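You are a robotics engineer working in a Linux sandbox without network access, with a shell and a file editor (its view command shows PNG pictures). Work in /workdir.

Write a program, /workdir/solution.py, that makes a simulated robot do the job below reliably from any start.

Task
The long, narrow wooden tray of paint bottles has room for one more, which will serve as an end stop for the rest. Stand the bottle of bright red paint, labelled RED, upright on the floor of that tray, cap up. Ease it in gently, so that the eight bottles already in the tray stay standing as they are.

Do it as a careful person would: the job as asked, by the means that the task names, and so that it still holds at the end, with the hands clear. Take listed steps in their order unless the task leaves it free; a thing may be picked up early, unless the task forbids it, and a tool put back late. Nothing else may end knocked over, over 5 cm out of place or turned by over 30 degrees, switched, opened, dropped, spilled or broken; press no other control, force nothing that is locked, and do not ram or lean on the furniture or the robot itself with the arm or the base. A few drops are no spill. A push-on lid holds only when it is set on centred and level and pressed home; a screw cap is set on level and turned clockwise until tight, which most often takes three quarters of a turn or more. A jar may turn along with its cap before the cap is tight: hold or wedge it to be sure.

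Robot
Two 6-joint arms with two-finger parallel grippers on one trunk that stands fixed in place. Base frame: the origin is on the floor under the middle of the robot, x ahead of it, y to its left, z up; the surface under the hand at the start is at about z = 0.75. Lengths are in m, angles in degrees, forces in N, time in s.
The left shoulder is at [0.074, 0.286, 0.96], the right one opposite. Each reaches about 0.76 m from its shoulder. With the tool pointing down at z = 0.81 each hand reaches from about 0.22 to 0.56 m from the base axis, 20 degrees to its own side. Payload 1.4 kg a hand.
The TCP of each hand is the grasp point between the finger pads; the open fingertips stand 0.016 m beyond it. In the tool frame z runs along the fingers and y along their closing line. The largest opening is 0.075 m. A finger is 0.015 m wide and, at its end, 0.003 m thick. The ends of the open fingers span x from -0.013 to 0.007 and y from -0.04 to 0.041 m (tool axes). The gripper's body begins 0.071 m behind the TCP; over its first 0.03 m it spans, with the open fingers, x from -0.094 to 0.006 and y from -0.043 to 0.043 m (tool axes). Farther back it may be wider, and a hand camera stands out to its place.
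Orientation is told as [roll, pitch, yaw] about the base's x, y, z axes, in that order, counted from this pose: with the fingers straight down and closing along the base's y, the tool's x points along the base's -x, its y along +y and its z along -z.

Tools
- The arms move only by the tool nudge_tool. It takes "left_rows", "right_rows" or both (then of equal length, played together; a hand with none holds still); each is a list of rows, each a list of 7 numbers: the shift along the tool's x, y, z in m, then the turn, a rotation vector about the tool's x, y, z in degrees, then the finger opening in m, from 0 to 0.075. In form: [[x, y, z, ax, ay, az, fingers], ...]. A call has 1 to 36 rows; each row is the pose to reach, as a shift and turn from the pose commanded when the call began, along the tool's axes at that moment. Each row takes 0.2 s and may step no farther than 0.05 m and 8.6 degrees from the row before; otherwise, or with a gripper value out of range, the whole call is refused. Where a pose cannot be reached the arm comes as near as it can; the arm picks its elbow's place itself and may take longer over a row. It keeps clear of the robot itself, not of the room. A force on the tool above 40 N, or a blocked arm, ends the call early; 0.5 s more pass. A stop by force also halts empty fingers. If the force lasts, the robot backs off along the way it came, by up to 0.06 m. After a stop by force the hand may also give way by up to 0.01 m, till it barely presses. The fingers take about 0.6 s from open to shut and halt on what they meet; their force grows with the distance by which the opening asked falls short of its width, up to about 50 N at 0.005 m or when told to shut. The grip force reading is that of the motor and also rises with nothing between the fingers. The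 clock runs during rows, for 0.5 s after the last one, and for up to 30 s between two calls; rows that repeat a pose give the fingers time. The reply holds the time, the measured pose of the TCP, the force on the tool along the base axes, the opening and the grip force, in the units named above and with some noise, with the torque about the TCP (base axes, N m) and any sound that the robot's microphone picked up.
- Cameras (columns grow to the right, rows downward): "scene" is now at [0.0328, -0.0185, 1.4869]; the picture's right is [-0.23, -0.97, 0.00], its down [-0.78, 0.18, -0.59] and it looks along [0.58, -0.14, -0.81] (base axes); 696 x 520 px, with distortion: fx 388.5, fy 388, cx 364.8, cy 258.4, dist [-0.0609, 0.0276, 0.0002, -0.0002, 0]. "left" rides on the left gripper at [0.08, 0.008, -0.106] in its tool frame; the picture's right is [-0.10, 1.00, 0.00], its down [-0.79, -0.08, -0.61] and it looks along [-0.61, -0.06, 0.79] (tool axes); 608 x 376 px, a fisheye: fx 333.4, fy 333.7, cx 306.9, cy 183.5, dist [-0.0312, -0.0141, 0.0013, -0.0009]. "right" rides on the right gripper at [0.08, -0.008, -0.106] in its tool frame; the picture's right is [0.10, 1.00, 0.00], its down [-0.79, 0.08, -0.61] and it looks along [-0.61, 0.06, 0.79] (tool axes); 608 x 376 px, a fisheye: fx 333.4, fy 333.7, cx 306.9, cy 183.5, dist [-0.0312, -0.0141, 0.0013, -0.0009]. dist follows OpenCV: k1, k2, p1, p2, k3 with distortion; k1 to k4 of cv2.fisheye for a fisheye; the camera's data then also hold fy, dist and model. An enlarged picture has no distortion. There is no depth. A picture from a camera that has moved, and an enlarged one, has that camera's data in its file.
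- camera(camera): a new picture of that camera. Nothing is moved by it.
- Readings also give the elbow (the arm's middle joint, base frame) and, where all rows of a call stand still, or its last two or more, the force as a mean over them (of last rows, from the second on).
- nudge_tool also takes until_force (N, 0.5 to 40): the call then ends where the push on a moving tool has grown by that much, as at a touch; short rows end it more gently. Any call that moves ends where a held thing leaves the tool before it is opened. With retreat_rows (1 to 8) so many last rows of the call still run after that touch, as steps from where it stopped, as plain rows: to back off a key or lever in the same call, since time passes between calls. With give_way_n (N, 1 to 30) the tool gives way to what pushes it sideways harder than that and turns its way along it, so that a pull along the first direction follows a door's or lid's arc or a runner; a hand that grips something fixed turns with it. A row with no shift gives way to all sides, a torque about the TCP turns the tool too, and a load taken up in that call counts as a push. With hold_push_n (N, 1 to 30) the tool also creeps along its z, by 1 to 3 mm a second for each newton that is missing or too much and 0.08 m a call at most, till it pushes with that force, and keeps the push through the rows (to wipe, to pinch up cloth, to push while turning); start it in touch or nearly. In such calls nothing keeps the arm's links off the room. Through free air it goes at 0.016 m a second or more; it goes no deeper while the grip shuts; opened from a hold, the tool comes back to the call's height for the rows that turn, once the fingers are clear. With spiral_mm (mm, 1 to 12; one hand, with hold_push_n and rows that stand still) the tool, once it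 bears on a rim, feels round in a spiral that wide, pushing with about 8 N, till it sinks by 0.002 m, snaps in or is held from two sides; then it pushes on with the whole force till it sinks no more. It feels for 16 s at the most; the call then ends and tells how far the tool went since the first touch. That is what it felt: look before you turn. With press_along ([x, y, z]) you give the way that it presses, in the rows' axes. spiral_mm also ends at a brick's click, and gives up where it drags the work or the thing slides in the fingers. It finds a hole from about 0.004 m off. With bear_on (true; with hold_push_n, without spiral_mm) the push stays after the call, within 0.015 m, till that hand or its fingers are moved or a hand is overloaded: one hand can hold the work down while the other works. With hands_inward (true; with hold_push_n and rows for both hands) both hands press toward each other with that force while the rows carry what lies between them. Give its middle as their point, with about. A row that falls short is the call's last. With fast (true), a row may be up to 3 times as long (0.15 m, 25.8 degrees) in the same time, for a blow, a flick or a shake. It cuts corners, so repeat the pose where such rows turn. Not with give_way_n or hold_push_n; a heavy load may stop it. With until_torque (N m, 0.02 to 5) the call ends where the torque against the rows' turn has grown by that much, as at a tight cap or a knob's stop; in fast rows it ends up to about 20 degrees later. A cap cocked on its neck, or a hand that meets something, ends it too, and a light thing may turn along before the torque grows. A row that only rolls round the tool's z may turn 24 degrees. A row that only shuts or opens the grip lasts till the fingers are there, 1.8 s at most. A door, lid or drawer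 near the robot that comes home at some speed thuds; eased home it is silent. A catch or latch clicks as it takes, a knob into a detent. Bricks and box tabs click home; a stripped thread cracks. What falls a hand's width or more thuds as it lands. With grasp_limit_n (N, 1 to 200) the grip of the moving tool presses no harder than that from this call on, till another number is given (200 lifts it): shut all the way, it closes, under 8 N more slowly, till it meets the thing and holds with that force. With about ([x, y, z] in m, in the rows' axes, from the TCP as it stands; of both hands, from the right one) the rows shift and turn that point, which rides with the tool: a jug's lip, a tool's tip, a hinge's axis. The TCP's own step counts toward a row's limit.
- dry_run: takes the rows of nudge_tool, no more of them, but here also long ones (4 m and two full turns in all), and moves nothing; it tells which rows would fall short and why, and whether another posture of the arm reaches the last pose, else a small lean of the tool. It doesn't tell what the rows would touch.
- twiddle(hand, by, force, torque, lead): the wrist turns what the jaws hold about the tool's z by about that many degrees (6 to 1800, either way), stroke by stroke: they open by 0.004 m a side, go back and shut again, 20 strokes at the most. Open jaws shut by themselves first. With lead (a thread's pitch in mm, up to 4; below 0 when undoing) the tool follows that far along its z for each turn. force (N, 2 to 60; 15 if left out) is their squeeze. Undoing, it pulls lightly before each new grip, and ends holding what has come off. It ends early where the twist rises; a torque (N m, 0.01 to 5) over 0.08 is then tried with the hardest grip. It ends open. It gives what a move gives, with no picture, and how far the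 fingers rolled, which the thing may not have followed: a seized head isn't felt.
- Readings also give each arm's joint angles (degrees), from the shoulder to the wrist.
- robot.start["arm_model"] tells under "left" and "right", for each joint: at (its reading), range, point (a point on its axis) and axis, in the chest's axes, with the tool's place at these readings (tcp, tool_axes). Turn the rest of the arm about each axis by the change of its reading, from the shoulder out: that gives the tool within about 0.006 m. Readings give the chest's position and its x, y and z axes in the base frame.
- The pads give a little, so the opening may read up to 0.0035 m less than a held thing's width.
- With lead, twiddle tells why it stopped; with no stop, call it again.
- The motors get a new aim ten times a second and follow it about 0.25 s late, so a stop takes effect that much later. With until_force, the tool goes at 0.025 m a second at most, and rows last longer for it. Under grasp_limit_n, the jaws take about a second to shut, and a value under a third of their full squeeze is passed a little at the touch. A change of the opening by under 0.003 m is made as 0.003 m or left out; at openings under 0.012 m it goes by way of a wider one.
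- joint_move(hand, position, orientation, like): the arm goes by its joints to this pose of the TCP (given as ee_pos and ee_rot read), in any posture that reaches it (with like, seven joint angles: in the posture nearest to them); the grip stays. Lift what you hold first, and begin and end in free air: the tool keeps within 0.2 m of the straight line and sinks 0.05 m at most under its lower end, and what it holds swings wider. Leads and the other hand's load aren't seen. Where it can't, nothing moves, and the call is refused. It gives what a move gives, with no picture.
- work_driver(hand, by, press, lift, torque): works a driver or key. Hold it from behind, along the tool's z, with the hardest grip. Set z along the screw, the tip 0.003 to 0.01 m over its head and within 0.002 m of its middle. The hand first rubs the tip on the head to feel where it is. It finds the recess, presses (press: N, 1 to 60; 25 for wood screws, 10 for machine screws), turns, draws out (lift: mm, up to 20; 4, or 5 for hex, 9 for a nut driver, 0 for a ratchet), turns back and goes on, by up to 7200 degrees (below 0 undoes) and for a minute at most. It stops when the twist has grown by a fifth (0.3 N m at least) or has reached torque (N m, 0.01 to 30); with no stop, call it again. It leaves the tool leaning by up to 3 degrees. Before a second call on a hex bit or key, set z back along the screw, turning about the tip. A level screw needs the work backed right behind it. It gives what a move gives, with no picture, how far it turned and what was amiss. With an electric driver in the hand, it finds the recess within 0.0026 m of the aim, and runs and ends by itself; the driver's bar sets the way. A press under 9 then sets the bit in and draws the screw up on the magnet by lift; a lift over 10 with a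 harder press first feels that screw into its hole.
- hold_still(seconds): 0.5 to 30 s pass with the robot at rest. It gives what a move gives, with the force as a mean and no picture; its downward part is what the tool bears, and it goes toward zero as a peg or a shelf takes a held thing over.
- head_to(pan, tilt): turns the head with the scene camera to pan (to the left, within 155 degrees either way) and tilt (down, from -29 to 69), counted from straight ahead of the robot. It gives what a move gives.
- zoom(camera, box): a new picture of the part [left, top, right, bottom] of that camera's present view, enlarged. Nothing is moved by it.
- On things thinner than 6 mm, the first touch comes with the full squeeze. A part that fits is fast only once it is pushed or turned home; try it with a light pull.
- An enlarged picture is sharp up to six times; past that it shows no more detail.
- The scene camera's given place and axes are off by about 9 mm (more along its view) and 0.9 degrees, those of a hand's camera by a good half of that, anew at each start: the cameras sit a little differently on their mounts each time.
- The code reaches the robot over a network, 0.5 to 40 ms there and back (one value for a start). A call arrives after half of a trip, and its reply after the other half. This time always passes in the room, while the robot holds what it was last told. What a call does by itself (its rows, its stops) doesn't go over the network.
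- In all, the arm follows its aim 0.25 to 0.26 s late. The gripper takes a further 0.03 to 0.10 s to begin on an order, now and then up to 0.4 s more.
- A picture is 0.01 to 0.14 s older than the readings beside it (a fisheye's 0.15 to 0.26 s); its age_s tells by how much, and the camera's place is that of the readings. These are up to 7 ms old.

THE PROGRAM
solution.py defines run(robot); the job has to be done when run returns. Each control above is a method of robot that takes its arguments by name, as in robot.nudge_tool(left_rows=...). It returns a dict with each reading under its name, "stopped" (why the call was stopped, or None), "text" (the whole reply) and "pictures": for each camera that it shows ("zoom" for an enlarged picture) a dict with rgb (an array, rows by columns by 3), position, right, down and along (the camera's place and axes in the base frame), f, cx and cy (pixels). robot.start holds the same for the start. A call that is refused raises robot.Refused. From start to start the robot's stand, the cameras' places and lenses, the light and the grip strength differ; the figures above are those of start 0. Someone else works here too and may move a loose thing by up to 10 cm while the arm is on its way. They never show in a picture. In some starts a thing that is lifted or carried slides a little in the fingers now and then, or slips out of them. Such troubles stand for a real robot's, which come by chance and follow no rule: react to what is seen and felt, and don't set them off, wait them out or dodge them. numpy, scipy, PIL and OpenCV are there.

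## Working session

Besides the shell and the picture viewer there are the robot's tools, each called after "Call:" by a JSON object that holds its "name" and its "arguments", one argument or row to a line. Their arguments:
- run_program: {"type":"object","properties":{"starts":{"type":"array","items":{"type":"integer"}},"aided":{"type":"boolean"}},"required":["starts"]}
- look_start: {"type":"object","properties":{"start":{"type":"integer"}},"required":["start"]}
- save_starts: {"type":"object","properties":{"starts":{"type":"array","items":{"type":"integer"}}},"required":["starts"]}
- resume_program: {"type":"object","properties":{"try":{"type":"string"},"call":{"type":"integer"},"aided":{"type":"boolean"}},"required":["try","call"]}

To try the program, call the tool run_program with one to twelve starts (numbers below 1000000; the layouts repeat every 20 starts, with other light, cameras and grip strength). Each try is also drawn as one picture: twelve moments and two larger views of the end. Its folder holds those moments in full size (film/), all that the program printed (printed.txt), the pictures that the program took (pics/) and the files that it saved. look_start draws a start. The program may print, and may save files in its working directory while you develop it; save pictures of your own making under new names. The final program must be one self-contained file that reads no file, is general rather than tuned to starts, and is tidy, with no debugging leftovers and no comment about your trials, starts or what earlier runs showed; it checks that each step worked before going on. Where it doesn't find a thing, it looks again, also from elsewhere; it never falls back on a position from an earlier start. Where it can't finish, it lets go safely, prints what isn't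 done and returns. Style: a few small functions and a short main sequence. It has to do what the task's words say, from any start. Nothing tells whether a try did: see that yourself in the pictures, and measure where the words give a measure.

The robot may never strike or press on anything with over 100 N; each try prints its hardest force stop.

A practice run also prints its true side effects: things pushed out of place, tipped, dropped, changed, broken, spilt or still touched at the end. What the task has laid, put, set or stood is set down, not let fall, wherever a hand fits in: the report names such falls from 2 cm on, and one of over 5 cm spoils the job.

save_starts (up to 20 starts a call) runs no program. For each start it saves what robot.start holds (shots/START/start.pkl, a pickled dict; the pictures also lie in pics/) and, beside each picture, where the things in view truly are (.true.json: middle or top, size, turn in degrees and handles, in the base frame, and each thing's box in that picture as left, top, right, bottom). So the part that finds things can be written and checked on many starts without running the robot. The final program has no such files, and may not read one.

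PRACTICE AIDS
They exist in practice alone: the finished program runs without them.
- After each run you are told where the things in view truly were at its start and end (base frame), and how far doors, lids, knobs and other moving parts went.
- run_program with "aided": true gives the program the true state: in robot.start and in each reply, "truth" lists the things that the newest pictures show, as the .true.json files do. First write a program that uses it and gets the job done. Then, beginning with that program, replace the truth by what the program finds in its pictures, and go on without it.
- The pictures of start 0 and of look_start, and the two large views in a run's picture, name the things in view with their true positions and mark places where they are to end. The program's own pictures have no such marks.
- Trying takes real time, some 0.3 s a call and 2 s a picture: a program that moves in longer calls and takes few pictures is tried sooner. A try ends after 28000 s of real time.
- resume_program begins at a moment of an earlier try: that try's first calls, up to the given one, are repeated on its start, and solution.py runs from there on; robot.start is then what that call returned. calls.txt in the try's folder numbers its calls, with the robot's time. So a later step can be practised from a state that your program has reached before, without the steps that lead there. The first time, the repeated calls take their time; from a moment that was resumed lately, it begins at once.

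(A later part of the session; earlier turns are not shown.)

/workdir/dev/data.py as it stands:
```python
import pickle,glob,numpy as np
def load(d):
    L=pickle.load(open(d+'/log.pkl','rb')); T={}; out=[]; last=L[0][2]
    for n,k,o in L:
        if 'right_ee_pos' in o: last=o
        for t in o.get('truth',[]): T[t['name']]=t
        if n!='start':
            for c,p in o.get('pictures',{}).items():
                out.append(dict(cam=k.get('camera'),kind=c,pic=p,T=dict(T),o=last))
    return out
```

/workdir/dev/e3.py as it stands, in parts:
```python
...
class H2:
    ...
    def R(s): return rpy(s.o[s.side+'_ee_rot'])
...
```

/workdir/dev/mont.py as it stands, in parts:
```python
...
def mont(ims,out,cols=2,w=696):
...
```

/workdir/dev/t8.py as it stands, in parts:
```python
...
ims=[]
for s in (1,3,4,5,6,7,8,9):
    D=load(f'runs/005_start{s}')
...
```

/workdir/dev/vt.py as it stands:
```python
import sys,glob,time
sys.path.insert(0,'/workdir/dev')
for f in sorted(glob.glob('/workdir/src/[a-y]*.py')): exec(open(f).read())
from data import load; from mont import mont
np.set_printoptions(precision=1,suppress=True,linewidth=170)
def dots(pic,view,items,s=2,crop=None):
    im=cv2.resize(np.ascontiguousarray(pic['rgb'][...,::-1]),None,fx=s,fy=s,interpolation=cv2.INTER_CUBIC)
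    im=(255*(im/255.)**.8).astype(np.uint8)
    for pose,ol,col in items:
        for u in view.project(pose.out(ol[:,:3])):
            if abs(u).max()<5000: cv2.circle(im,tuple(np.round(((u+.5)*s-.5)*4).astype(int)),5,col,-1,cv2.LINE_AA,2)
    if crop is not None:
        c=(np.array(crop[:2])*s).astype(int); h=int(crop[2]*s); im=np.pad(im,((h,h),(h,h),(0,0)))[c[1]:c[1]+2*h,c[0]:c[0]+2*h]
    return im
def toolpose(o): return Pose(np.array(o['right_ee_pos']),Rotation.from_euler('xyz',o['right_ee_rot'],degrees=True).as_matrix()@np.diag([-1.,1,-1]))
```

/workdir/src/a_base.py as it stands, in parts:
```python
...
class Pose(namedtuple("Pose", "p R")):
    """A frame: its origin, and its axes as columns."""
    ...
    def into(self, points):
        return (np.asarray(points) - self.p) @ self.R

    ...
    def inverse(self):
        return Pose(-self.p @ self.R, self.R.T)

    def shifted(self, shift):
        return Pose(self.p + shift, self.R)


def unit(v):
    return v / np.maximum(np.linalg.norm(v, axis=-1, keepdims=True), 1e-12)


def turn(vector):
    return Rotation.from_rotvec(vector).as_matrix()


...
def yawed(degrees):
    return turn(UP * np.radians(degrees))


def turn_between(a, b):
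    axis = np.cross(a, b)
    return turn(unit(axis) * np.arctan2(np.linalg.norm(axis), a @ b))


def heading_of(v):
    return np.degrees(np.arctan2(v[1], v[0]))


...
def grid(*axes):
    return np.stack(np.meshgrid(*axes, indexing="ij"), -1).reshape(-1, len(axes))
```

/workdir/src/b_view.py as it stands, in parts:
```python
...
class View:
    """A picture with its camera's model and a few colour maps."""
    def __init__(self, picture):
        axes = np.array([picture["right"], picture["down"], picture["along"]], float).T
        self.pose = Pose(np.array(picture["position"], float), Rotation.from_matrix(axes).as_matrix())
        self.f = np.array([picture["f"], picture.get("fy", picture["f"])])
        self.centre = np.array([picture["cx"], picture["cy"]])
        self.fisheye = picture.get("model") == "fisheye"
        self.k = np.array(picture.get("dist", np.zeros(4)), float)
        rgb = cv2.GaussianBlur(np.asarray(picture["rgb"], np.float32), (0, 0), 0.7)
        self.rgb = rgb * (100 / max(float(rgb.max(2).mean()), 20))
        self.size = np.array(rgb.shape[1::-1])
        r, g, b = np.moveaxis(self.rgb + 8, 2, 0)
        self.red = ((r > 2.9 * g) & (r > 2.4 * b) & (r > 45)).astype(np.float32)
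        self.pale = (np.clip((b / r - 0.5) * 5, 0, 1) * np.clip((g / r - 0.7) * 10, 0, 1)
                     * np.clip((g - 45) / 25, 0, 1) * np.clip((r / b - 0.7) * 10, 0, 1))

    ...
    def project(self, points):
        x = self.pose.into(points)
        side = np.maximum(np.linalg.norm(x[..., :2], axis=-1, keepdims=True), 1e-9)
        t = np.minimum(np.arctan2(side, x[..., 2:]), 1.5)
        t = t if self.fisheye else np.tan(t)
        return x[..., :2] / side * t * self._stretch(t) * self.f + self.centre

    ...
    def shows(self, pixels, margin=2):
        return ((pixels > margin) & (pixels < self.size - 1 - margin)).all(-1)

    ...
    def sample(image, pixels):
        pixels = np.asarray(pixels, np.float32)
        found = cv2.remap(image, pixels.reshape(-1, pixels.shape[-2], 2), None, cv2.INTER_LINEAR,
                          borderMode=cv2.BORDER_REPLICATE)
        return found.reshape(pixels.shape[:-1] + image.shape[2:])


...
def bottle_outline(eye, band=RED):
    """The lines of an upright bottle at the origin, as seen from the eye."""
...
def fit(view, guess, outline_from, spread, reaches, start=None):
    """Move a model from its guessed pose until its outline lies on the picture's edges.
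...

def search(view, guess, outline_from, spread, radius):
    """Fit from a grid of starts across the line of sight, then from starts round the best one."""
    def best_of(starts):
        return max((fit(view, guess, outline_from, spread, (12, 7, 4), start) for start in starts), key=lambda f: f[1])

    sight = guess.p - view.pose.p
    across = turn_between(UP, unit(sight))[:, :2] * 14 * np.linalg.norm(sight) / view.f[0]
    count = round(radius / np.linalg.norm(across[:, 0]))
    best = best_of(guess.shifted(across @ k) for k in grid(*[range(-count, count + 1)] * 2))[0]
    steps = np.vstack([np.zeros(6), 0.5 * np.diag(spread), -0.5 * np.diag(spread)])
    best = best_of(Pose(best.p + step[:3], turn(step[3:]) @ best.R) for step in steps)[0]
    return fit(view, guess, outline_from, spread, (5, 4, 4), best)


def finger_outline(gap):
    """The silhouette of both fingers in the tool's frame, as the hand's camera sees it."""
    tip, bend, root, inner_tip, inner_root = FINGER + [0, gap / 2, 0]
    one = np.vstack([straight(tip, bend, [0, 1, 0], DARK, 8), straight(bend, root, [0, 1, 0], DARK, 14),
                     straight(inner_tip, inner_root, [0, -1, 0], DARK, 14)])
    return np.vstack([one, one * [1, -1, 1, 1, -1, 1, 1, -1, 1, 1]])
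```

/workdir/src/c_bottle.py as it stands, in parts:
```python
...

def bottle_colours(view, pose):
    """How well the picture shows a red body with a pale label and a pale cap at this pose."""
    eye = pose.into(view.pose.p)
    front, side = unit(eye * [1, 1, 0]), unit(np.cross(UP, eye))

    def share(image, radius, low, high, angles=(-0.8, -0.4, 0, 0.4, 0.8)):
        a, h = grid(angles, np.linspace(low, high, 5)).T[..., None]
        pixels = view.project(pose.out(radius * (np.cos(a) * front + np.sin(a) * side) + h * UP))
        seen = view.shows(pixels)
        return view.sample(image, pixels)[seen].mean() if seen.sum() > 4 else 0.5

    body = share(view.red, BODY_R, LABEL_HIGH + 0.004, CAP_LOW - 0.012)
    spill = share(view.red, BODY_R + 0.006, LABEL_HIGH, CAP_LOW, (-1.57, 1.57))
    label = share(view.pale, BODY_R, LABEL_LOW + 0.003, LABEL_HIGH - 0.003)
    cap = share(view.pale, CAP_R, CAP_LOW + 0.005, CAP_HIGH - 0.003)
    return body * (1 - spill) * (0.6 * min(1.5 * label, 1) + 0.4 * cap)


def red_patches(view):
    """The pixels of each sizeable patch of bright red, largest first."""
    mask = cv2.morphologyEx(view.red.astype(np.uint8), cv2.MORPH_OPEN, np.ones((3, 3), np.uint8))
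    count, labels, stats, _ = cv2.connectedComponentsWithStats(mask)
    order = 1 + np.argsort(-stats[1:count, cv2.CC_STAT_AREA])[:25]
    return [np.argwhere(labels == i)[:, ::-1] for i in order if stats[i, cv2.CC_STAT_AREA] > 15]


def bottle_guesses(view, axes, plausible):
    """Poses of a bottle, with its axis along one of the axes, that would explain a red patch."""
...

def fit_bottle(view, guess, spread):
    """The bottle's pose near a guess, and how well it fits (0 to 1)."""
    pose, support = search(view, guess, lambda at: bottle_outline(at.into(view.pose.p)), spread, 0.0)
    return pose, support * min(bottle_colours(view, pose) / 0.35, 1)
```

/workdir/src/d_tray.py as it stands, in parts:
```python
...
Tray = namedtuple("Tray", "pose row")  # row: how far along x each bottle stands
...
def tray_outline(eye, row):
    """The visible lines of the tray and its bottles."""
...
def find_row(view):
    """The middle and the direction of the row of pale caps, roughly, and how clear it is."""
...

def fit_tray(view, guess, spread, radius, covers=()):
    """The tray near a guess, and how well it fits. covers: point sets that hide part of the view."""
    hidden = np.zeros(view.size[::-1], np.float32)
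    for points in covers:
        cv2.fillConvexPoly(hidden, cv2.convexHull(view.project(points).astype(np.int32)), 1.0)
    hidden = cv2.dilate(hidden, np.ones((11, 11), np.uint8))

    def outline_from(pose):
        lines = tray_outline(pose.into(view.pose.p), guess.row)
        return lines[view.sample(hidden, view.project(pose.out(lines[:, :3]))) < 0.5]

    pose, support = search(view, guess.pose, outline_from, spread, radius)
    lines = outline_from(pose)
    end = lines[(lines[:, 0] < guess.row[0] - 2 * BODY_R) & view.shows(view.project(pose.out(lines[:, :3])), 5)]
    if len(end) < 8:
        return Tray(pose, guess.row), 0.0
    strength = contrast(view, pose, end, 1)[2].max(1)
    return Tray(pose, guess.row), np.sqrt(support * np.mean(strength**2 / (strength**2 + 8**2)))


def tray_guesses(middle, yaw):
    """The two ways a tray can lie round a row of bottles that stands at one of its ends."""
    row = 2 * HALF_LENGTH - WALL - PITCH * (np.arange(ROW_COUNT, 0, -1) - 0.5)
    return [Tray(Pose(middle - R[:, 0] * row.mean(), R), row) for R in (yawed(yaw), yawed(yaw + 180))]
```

```bash
cd /workdir && python3 - <<'E'
s=open('src/b_view.py').read()
a=s.index('def search('); b=s.index('def finger_outline')
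s=s[:a]+'''def search(view, guess, outline_from, spread, radius, judge=lambda pose: 1.0):
    """Fit from a grid of starts across the line of sight, then from starts round the best one.

    judge: how well the picture's colours suit a pose. Gives the pose and its quality (0 to 1).
    """
    def best_of(starts, reaches=(12, 7, 4)):
        fits = [fit(view, guess, outline_from, spread, reaches, start) for start in starts]
        return max(((pose, support * judge(pose)) for pose, support in fits), key=lambda found: found[1])

    sight = guess.p - view.pose.p
    across = turn_between(UP, unit(sight))[:, :2] * 14 * np.linalg.norm(sight) / view.f[0]
    count = round(radius / np.linalg.norm(across[:, 0]))
    best = best_of(guess.shifted(across @ k) for k in grid(*[range(-count, count + 1)] * 2))[0]
    steps = np.vstack([np.zeros(6), 0.5 * np.diag(spread), -0.5 * np.diag(spread)])
    best = best_of(Pose(best.p + step[:3], turn(step[3:]) @ best.R) for step in steps)[0]
    return best_of([best], (5, 4, 4))


'''+s[b:]
open('src/b_view.py','w').write(s)

s=open('src/c_bottle.py').read()
a=s.index('def bottle_colours('); b=s.index('def red_patches')
s=s[:a]+'''def share(view, image, pose, radius, low, high, angles=(-0.8, -0.4, 0, 0.4, 0.8)):
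    """The mean of a colour map over a band on the near side of a bottle."""
    eye = pose.into(view.pose.p)
    front, side = unit(eye * [1, 1, 0]), unit(np.cross(UP, eye))
    a, h = grid(angles, np.linspace(low, high, 5)).T[..., None]
    pixels = view.project(pose.out(radius * (np.cos(a) * front + np.sin(a) * side) + h * UP))
    seen = view.shows(pixels)
    return view.sample(image, pixels)[seen].mean() if seen.sum() > 4 else 0.5


def pale_parts(view, pose):
    """How well the picture shows a pale label and a pale cap on a bottle at this pose."""
    label = share(view, view.pale, pose, BODY_R, LABEL_LOW + 0.003, LABEL_HIGH - 0.003)
    cap = share(view, view.pale, pose, CAP_R, CAP_LOW + 0.005, CAP_HIGH - 0.003)
    return 0.6 * min(1.5 * label, 1) + 0.4 * cap


def bottle_colours(view, pose):
    """How well the picture shows the red bottle at this pose."""
    body = share(view, view.red, pose, BODY_R, LABEL_HIGH + 0.004, CAP_LOW - 0.012)
    spill = share(view, view.red, pose, BODY_R + 0.006, LABEL_HIGH, CAP_LOW, (-1.57, 1.57))
    return body * (1 - spill) * pale_parts(view, pose)


'''+s[b:]
a=s.index('def fit_bottle(')
s=s[:a]+'''def fit_bottle(view, guess, spread):
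    """The bottle's pose near a guess, and how well it fits (0 to 1)."""
    return search(view, guess, lambda at: bottle_outline(at.into(view.pose.p)), spread, 0.0,
                  lambda at: min(bottle_colours(view, at) / 0.35, 1))


'''
open('src/c_bottle.py','w').write(s)
E
cat > dev/t9.py <<'E'
exec(open('/workdir/dev/vt.py').read())
np.set_printoptions(precision=2)
I=Pose(np.zeros(3),np.eye(3)); sp=np.array([.005,.004,.004,.006,.006,.006])
def hand_cover(gap):
    f=np.vstack([FINGER+[0,gap/2,0],[[0.006,0.05,-0.07],[-0.06,0.05,-0.07]]])
    return np.vstack([f,f*[1,-1,1]])
def bottle_cover():
    a=np.arange(0,6.28,.5); return np.array([[BODY_R*np.cos(t),BODY_R*np.sin(t),h] for t in a for h in (0,CAP_HIGH)])
def parts(v,tr):
    o=[]
    for k in (0,1):
        p=tr.pose*Pose(np.array([tr.row[k],0,FLOOR]),np.eye(3))
        o+=[share(v,v.pale,p,BODY_R,LABEL_LOW+.003,LABEL_HIGH-.003),share(v,v.pale,p,BODY_R,LABEL_HIGH+.003,CAP_LOW-.01),share(v,v.pale,p,CAP_R,CAP_LOW+.005,CAP_HIGH-.003)]
    return np.array(o)
ims=[]
for s in (1,5,8,9):
    D=load(f'runs/005_start{s}')
    v=View(D[0]['pic']); sc,mid,yaw=find_row(v); z=View(D[2]['pic'])
    F=[fit_tray(z,g,[.012,.012,.006,.012,.012,.03],.02) for g in tray_guesses(mid,yaw)]
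    tr0,q0=max(F,key=lambda f:f[1]); print('start',s,parts(z,tr0))
    tr0=Tray(Pose(tr0.pose.p*[1,1,0]+UP*TABLE,yawed(heading_of(tr0.pose.R[:,0]))),tr0.row)
    d=D[4]; v=View(d['pic']); v.pose=toolpose(d['o']).inverse()*v.pose
    f,q=search(v,I,lambda p:finger_outline(.075),sp,.011)
    iv=[i for i,d in enumerate(D) if d['cam']=='right' and d['kind']=='zoom'][0]
    br=np.array(D[0]['T']['brown paint bottle']['centre']); tt=Pose(br-[0,0,.047]-yawed(45)[:,0]*.0955,yawed(45))
    for k in (iv-5,iv-2,iv-1):
        d=D[k]; T=toolpose(d['o']); v=View(d['pic']); v.pose=T*f.inverse()*T.inverse()*v.pose
        g=bottle_guesses(v,[UP],lambda o,r,dist,a:dist)[0][1]; b,qb=fit_bottle(v,g,np.array([.015,.015,.015,.1,.1,.1]))
        cov=[T.out(hand_cover(.029)),b.out(bottle_cover())]
        for sh in ([0,0,0],[.06,.06,0],[-.06,.06,0],[-.05,-.05,0]):
            tr,q=fit_tray(v,Tray(tr0.pose.shifted(sh),tr0.row),[.02,.02,.015,.05,.05,.05],.03,cov)
            est=tr.pose.into(b.out([0,0,.043])); tru=tt.into(d['T']['red paint bottle']['centre'])
            print('  ',k-iv,sh,round(float(q),2),'err',((est-tru)*1000).round(),parts(v,tr))
        if k!=iv-2: ims+=[d['pic']['rgb'][...,::-1].copy(),cv2.cvtColor((v.pale*255).astype(np.uint8),cv2.COLOR_GRAY2BGR)]
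mont(ims,'/tmp/a.png',4,450)
E
python3 dev/t9.py
```

```text
start 1 [0.81 0.   1.   0.49 0.5  1.  ]
   -5 [0, 0, 0] 0.58 err [-6. -8.  2.] [0.26 0.   0.91 0.04 0.   0.82]
   -5 [0.06, 0.06, 0] 0.53 err [-26.  -8.   9.] [0.1  0.   0.79 0.04 0.   0.71]
   -5 [-0.06, 0.06, 0] 0.0 err [  13. -105.  -21.] [0.5 0.5 0.5 0.5 0.5 0.5]
   -5 [-0.05, -0.05, 0] 0.0 err [115. -11.   3.] [0.5 0.5 0.5 0.5 0.5 0.5]
   -2 [0, 0, 0] 0.58 err [-2. -2.  0.] [0.27 0.   0.72 0.03 0.   0.61]
   -2 [0.06, 0.06, 0] 0.43 err [-79.   1.  -1.] [0.01 0.16 0.76 0.05 0.21 0.78]
   -2 [-0.06, 0.06, 0] 0.36 err [-15. -79. -23.] [0.4  0.48 0.74 0.78 0.91 0.94]
   -2 [-0.05, -0.05, 0] 0.36 err [42.  0. -1.] [0.16 0.47 0.88 0.27 0.   0.73]
   -1 [0, 0, 0] 0.6 err [ 1. -1.  0.] [0.3  0.   0.71 0.02 0.01 0.45]
   -1 [0.06, 0.06, 0] 0.42 err [-60. -32.  31.] [0.03 0.   0.56 0.01 0.04 0.25]
   -1 [-0.06, 0.06, 0] 0.33 err [-10. -93. -17.] [0.19 0.34 0.74 0.44 0.91 0.95]
   -1 [-0.05, -0.05, 0] 0.36 err [46.  1. -3.] [0.18 0.43 0.94 0.28 0.   0.69]
start 5 [0.69 0.   1.   0.53 0.64 0.95]
   -5 [0, 0, 0] 0.62 err [-0. -3.  1.] [0.33 0.   1.   0.06 0.01 0.88]
   -5 [0.06, 0.06, 0] 0.44 err [-68. -11. -15.] [0.06 0.01 0.83 0.09 0.49 0.84]
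   -5 [-0.06, 0.06, 0] 0.0 err [ 23. -51.   9.] [0.   0.   0.55 0.01 0.28 0.16]
   -5 [-0.05, -0.05, 0] 0.4 err [44.  2.  0.] [0.17 0.25 0.12 0.28 0.   0.99]
   -2 [0, 0, 0] 0.66 err [-0. -3.  1.] [0.35 0.   0.98 0.09 0.05 0.97]
   -2 [0.06, 0.06, 0] 0.35 err [-92.  18.  -4.] [0.21 0.54 0.96 0.23 0.12 0.96]
   -2 [-0.06, 0.06, 0] 0.23 err [ 17. -63.  11.] [0.   0.   0.   0.01 0.57 0.  ]
   -2 [-0.05, -0.05, 0] 0.46 err [42. -2.  2.] [0.29 0.18 0.42 0.38 0.   0.99]
   -1 [0, 0, 0] 0.6 err [-0. -0. -0.] [0.34 0.   0.69 0.06 0.05 0.8 ]
   -1 [0.06, 0.06, 0] 0.41 err [-72.   2.   1.] [0.05 0.26 0.94 0.2  0.42 0.61]
   -1 [-0.06, 0.06, 0] 0.16 err [ 17. -68.  20.] [0.01 0.   0.   0.04 0.58 0.05]
   -1 [-0.05, -0.05, 0] 0.0 err [40. -0.  0.] [0.   0.2  0.65 0.34 0.   0.68]
start 8 [0.64 0.   0.99 0.53 0.66 0.96]
   -5 [0, 0, 0] 0.65 err [ 5.  3. -1.] [0.42 0.   0.99 0.21 0.   0.91]
   -5 [0.06, 0.06, 0] 0.5 err [-64.  -1.  -1.] [0.14 0.02 0.87 0.2  0.44 0.93]
   -5 [-0.06, 0.06, 0] 0.0 err [   1. -112.  -14.] [0.5  0.5  0.5  0.9  0.99 1.  ]
   -5 [-0.05, -0.05, 0] 0.41 err [45.  3. -0.] [0.17 0.45 0.72 0.43 0.   1.  ]
   -2 [0, 0, 0] 0.53 err [ -9. -11. -22.] [0.   0.59 1.   0.   0.56 1.  ]
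   -2 [0.06, 0.06, 0] 0.46 err [-74.   1.   1.] [0.14 0.37 0.91 0.23 0.52 0.98]
   -2 [-0.06, 0.06, 0] 0.44 err [  0. -81. -23.] [0.14 0.64 0.88 0.35 0.55 0.74]
   -2 [-0.05, -0.05, 0] 0.2 err [56.  6.  5.] [0.31 0.5  0.8  0.28 0.16 0.92]
   -1 [0, 0, 0] 0.64 err [ 0. -0. -0.] [0.47 0.   0.92 0.12 0.   0.9 ]
   -1 [0.06, 0.06, 0] 0.43 err [-75.  -0.   3.] [0.08 0.35 0.93 0.25 0.48 0.93]
   -1 [-0.06, 0.06, 0] 0.36 err [-31. -74. -27.] [0.33 0.53 0.76 0.66 0.95 0.96]
   -1 [-0.05, -0.05, 0] 0.3 err [53.  4. -1.] [0.27 0.56 0.91 0.41 0.09 0.99]
start 9 [0.75 0.   1.   0.55 0.4  0.99]
   -5 [0, 0, 0] 0.58 err [ 1. -1.  1.] [0.39 0.   0.99 0.14 0.   0.92]
   -5 [0.06, 0.06, 0] 0.39 err [-68.  13. -12.] [0.06 0.01 0.85 0.09 0.35 0.86]
   -5 [-0.06, 0.06, 0] 0.0 err [ 24. -40. -20.] [0.5  0.5  0.5  0.52 0.48 0.75]
   -5 [-0.05, -0.05, 0] 0.0 err [ 77.  25. -13.] [0.15 0.41 0.59 0.34 0.1  0.89]
   -2 [0, 0, 0] 0.61 err [-0. -0. -0.] [0.37 0.   0.97 0.07 0.   0.93]
   -2 [0.06, 0.06, 0] 0.41 err [-81.   1.  -4.] [0.08 0.33 0.91 0.15 0.44 0.48]
   -2 [-0.06, 0.06, 0] 0.35 err [-16. -72. -25.] [0.38 0.41 0.72 0.61 0.89 0.96]
   -2 [-0.05, -0.05, 0] 0.27 err [54.  7. -8.] [0.24 0.56 0.85 0.34 0.09 0.97]
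   -1 [0, 0, 0] 0.65 err [-2.  0. -1.] [0.43 0.   0.85 0.06 0.04 0.44]
   -1 [0.06, 0.06, 0] 0.51 err [-88.  61.  -1.] [0. 0. 0. 0. 0. 0.]
   -1 [-0.06, 0.06, 0] 0.64 err [-2.  0. -1.] [0.43 0.   0.85 0.06 0.04 0.44]
   -1 [-0.05, -0.05, 0] 0.0 err [51. 53. -1.] [0.   0.34 0.07 0.47 0.25 0.  ]
```

View /tmp/a.png

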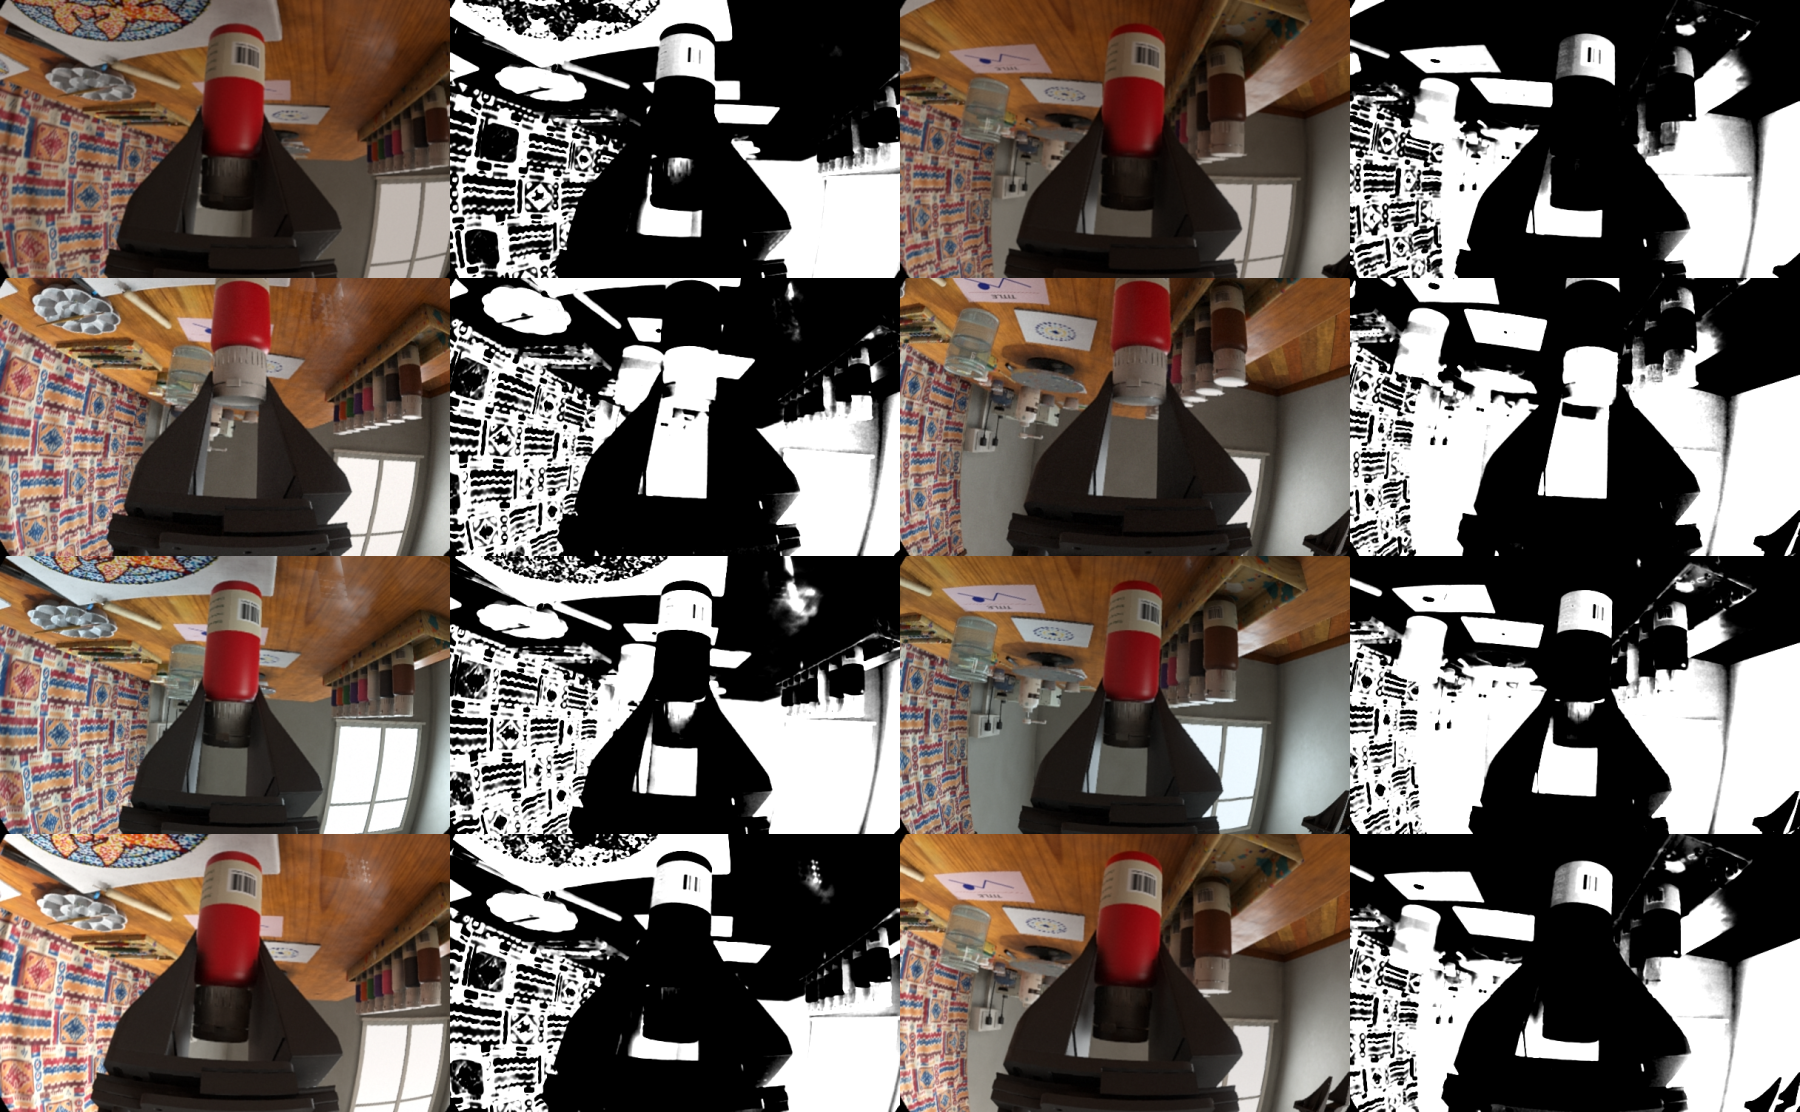

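```bash
cd /workdir && python3 - <<'E'
s=open('src/d_tray.py').read()
a=s.index('def fit_tray('); b=s.index('def tray_guesses')
s=s[:a]+'''def bottle_in(tray, x):
    return tray.pose * Pose(np.array([x, 0, FLOOR]), np.eye(3))


def banded(view, pose):
    """How clearly a bottle at this pose shows paint between a paler label and a paler cap."""
    label, body, cap = (share(view, view.blue, pose, BODY_R, low, low + 0.01)
                        for low in (LABEL_HIGH - 0.012, LABEL_HIGH + 0.01, CAP_LOW + 0.008))
    return np.clip(min(label, cap) / (body + 5) - 0.7, 0, 1)


def fit_tray(view, guess, spread, radius, covers=()):
    """The tray near a guess, and how well it fits. covers: point sets that hide part of the view."""
    hidden = np.zeros(view.size[::-1], np.float32)
    for points in covers:
        cv2.fillConvexPoly(hidden, cv2.convexHull(view.project(points).astype(np.int32)), 1.0)
    hidden = cv2.dilate(hidden, np.ones((11, 11), np.uint8))

    def outline_from(pose):
        lines = tray_outline(pose.into(view.pose.p), guess.row)
        return lines[view.sample(hidden, view.project(pose.out(lines[:, :3]))) < 0.5]

    def judge(pose):
        return banded(view, bottle_in(Tray(pose, guess.row), guess.row[0])) if radius else 1.0

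    pose, quality = search(view, guess.pose, outline_from, spread, radius, judge)
    return Tray(pose, guess.row), quality


'''+s[b:]
open('src/d_tray.py','w').write(s)
s=open('src/b_view.py').read()
s=s.replace("        self.red = (","        self.blue = b.copy()\n        self.red = (")
open('src/b_view.py','w').write(s)
s=open('dev/t9.py').read()
a=s.index('def parts'); b=s.index('ims=[]')
s=s[:a]+'''def parts(v,tr):
    p=bottle_in(tr,tr.row[0])
    return np.array([share(v, v.blue, p, BODY_R, low, low + 0.01) for low in (LABEL_HIGH - 0.012, LABEL_HIGH + 0.01, CAP_LOW + 0.008)]).round()
'''+s[b:]
s=s.replace("print('start',s,parts(z,tr0))","print('start',s,[round(float(x[1]),2) for x in F],[parts(z,x[0]) for x in F])").replace('for s in (1,5,8,9)','for s in (1,3,4,5,6,7,8,9)')
s=s.replace("        for sh in","        o=[]\n        for sh in").replace("            print('  ',k-iv,sh,round(float(q),2),'err',((est-tru)*1000).round(),parts(v,tr))","            o+=[round(float(q),2),int(np.linalg.norm(est-tru)*1000),parts(v,tr),'|']\n        print('  ',k-iv,*o)")
open('dev/t9.py','w').write(s)
E
python3 dev/t9.py; grep -n "0.026" runs/005_start5/dbg.txt | head -3 | cut -c1-220
```

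```text
start 1 [0.61, 0.16] [array([67., 19., 93.], dtype=float32), array([58., 34., 59.], dtype=float32)]
   -5 0.56 10 [48. 18. 71.] | 0.45 28 [38. 16. 60.] | 0.0 103 [0. 0. 0.] | 0.54 4 [48. 18. 74.] |
   -2 0.48 3 [51. 17. 76.] | 0.17 56 [27. 17. 57.] | 0.19 107 [111.  16.  45.] | 0.25 62 [138.  30.  54.] |
   -1 0.53 1 [54. 16. 79.] | 0.13 51 [24. 15. 59.] | 0.19 76 [53. 28. 50.] | 0.23 71 [111.  19.  53.] |
start 3 [0.62, 0.12] [array([ 66.,  21., 101.], dtype=float32), array([55., 39., 61.], dtype=float32)]
   -5 0.59 8 [60. 24. 88.] | 0.15 71 [39. 30. 66.] | 0.37 56 [ 66.  35. 105.] | 0.58 1 [60. 25. 83.] |
   -2 0.53 1 [63. 23. 94.] | 0.15 34 [30. 23. 72.] | 0.2 56 [161.  29.  67.] | 0.55 2 [63. 23. 94.] |
   -1 0.55 1 [62. 22. 90.] | 0.06 62 [26. 23. 65.] | 0.22 73 [97. 30. 67.] | 0.24 70 [56. 27. 81.] |
start 4 [0.62, 0.23] [array([68., 20., 97.], dtype=float32), array([60., 30., 63.], dtype=float32)]
   -5 0.58 1 [56. 23. 82.] | 0.58 6 [55. 23. 81.] | 0.0 96 [0. 0. 0.] | 0.23 53 [ 90.  54. 121.] |
   -2 0.54 1 [60. 22. 85.] | 0.44 7 [61. 22. 83.] | 0.22 66 [153.  29.  60.] | 0.17 84 [48. 30. 62.] |
   -1 0.54 0 [60. 21. 86.] | 0.31 67 [48. 21. 79.] | 0.16 58 [143.  33.  62.] | 0.22 66 [51. 29. 92.] |
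start 5 [0.65, 0.25] [array([62., 18., 88.], dtype=float32), array([101.,  85., 104.], dtype=float32)]
   -5 0.58 2 [50. 18. 76.] | 0.58 4 [50. 18. 75.] | 0.23 102 [62. 34. 60.] | 0.0 100 [62. 22.  0.] |
   -2 0.59 2 [54. 17. 81.] | 0.32 30 [41. 17. 71.] | 0.12 83 [40. 20. 72.] | 0.24 61 [51. 28. 89.] |
   -1 0.58 0 [55. 15. 77.] | 0.25 41 [29. 17. 92.] | 0.08 80 [58. 40. 76.] | 0.02 80 [43. 44. 43.] |
start 6 [0.65, 0.12] [array([ 69.,  22., 102.], dtype=float32), array([47., 32., 70.], dtype=float32)]
   -5 0.59 9 [56. 23. 73.] | 0.06 136 [49. 53. 69.] | 0.0 111 [0. 0. 0.] | 0.56 1 [56. 23. 74.] |
   -2 0.5 1 [62. 22. 92.] | 0.12 59 [28. 23. 70.] | 0.18 98 [119.  21.  60.] | 0.51 1 [62. 22. 92.] |
   -1 0.52 1 [62. 21. 89.] | 0.07 94 [33. 27. 41.] | 0.16 99 [163.  25.  66.] | 0.52 1 [62. 21. 89.] |
start 7 [0.61, 0.21] [array([64., 19., 91.], dtype=float32), array([55., 26., 65.], dtype=float32)]
   -5 0.6 9 [56. 21. 76.] | 0.06 157 [40. 42. 64.] | 0.45 39 [54. 25. 93.] | 0.6 4 [56. 22. 74.] |
   -2 0.54 2 [57. 20. 84.] | 0.17 59 [31. 22. 67.] | 0.21 72 [115.  29.  56.] | 0.55 1 [57. 20. 84.] |
   -1 0.57 0 [61. 20. 85.] | 0.1 59 [26. 21. 70.] | 0.24 72 [64. 30. 58.] | 0.47 10 [61. 20. 85.] |
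start 8 [0.65, 0.27] [array([59., 18., 86.], dtype=float32), array([ 97.,  80., 100.], dtype=float32)]
   -5 0.57 5 [53. 24. 82.] | 0.56 10 [53. 24. 79.] | 0.09 62 [80. 56. 67.] | 0.14 88 [70. 58. 76.] |
   -2 0.53 3 [55. 20. 78.] | 0.25 38 [31. 20. 67.] | 0.17 87 [67. 22. 92.] | 0.29 67 [109.  33.  63.] |
   -1 0.55 0 [55. 19. 80.] | 0.17 39 [29. 20. 67.] | 0.19 52 [119.  21.  56.] | 0.24 74 [55. 29. 54.] |
start 9 [0.63, 0.17] [array([65., 19., 98.], dtype=float32), array([59., 29., 54.], dtype=float32)]
   -5 0.55 1 [52. 21. 78.] | 0.15 70 [33. 25. 63.] | 0.13 47 [127.  44.  53.] | 0.45 18 [45. 21. 78.] |
   -2 0.54 0 [53. 18. 81.] | 0.2 42 [30. 19. 67.] | 0.25 50 [94. 28. 57.] | 0.35 12 [48. 18. 81.] |
   -1 0.56 2 [59. 17. 84.] | 0.12 71 [27. 19. 56.] | 0.18 51 [121.  25.  60.] | 0.24 73 [56. 29. 58.] |
17:right t 17.6 cmd [ 0.4786 -0.2121  0.8312] err [ 0.8 -2.9  7.2] [ 0.1 -0.6 -0.3] F [-5.3, -1.7, 1.5] gap 0.0264 54.6 None []
19:right t 19.1 cmd [ 0.4844 -0.166   0.8634] err [ 1.   0.1 -0.3] [-0.1 -0.4  0.3] F [-4.0, -2.4, -1.0] gap 0.0264 53.9 None []
21:right t 20.5 cmd [ 0.4899 -0.1254  0.8651] err [-0.6 -1.4  1.5] [ 0.2 -0.1  0.1] F [-3.7, -2.7, -0.1] gap 0.0264 54.2 None []
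```

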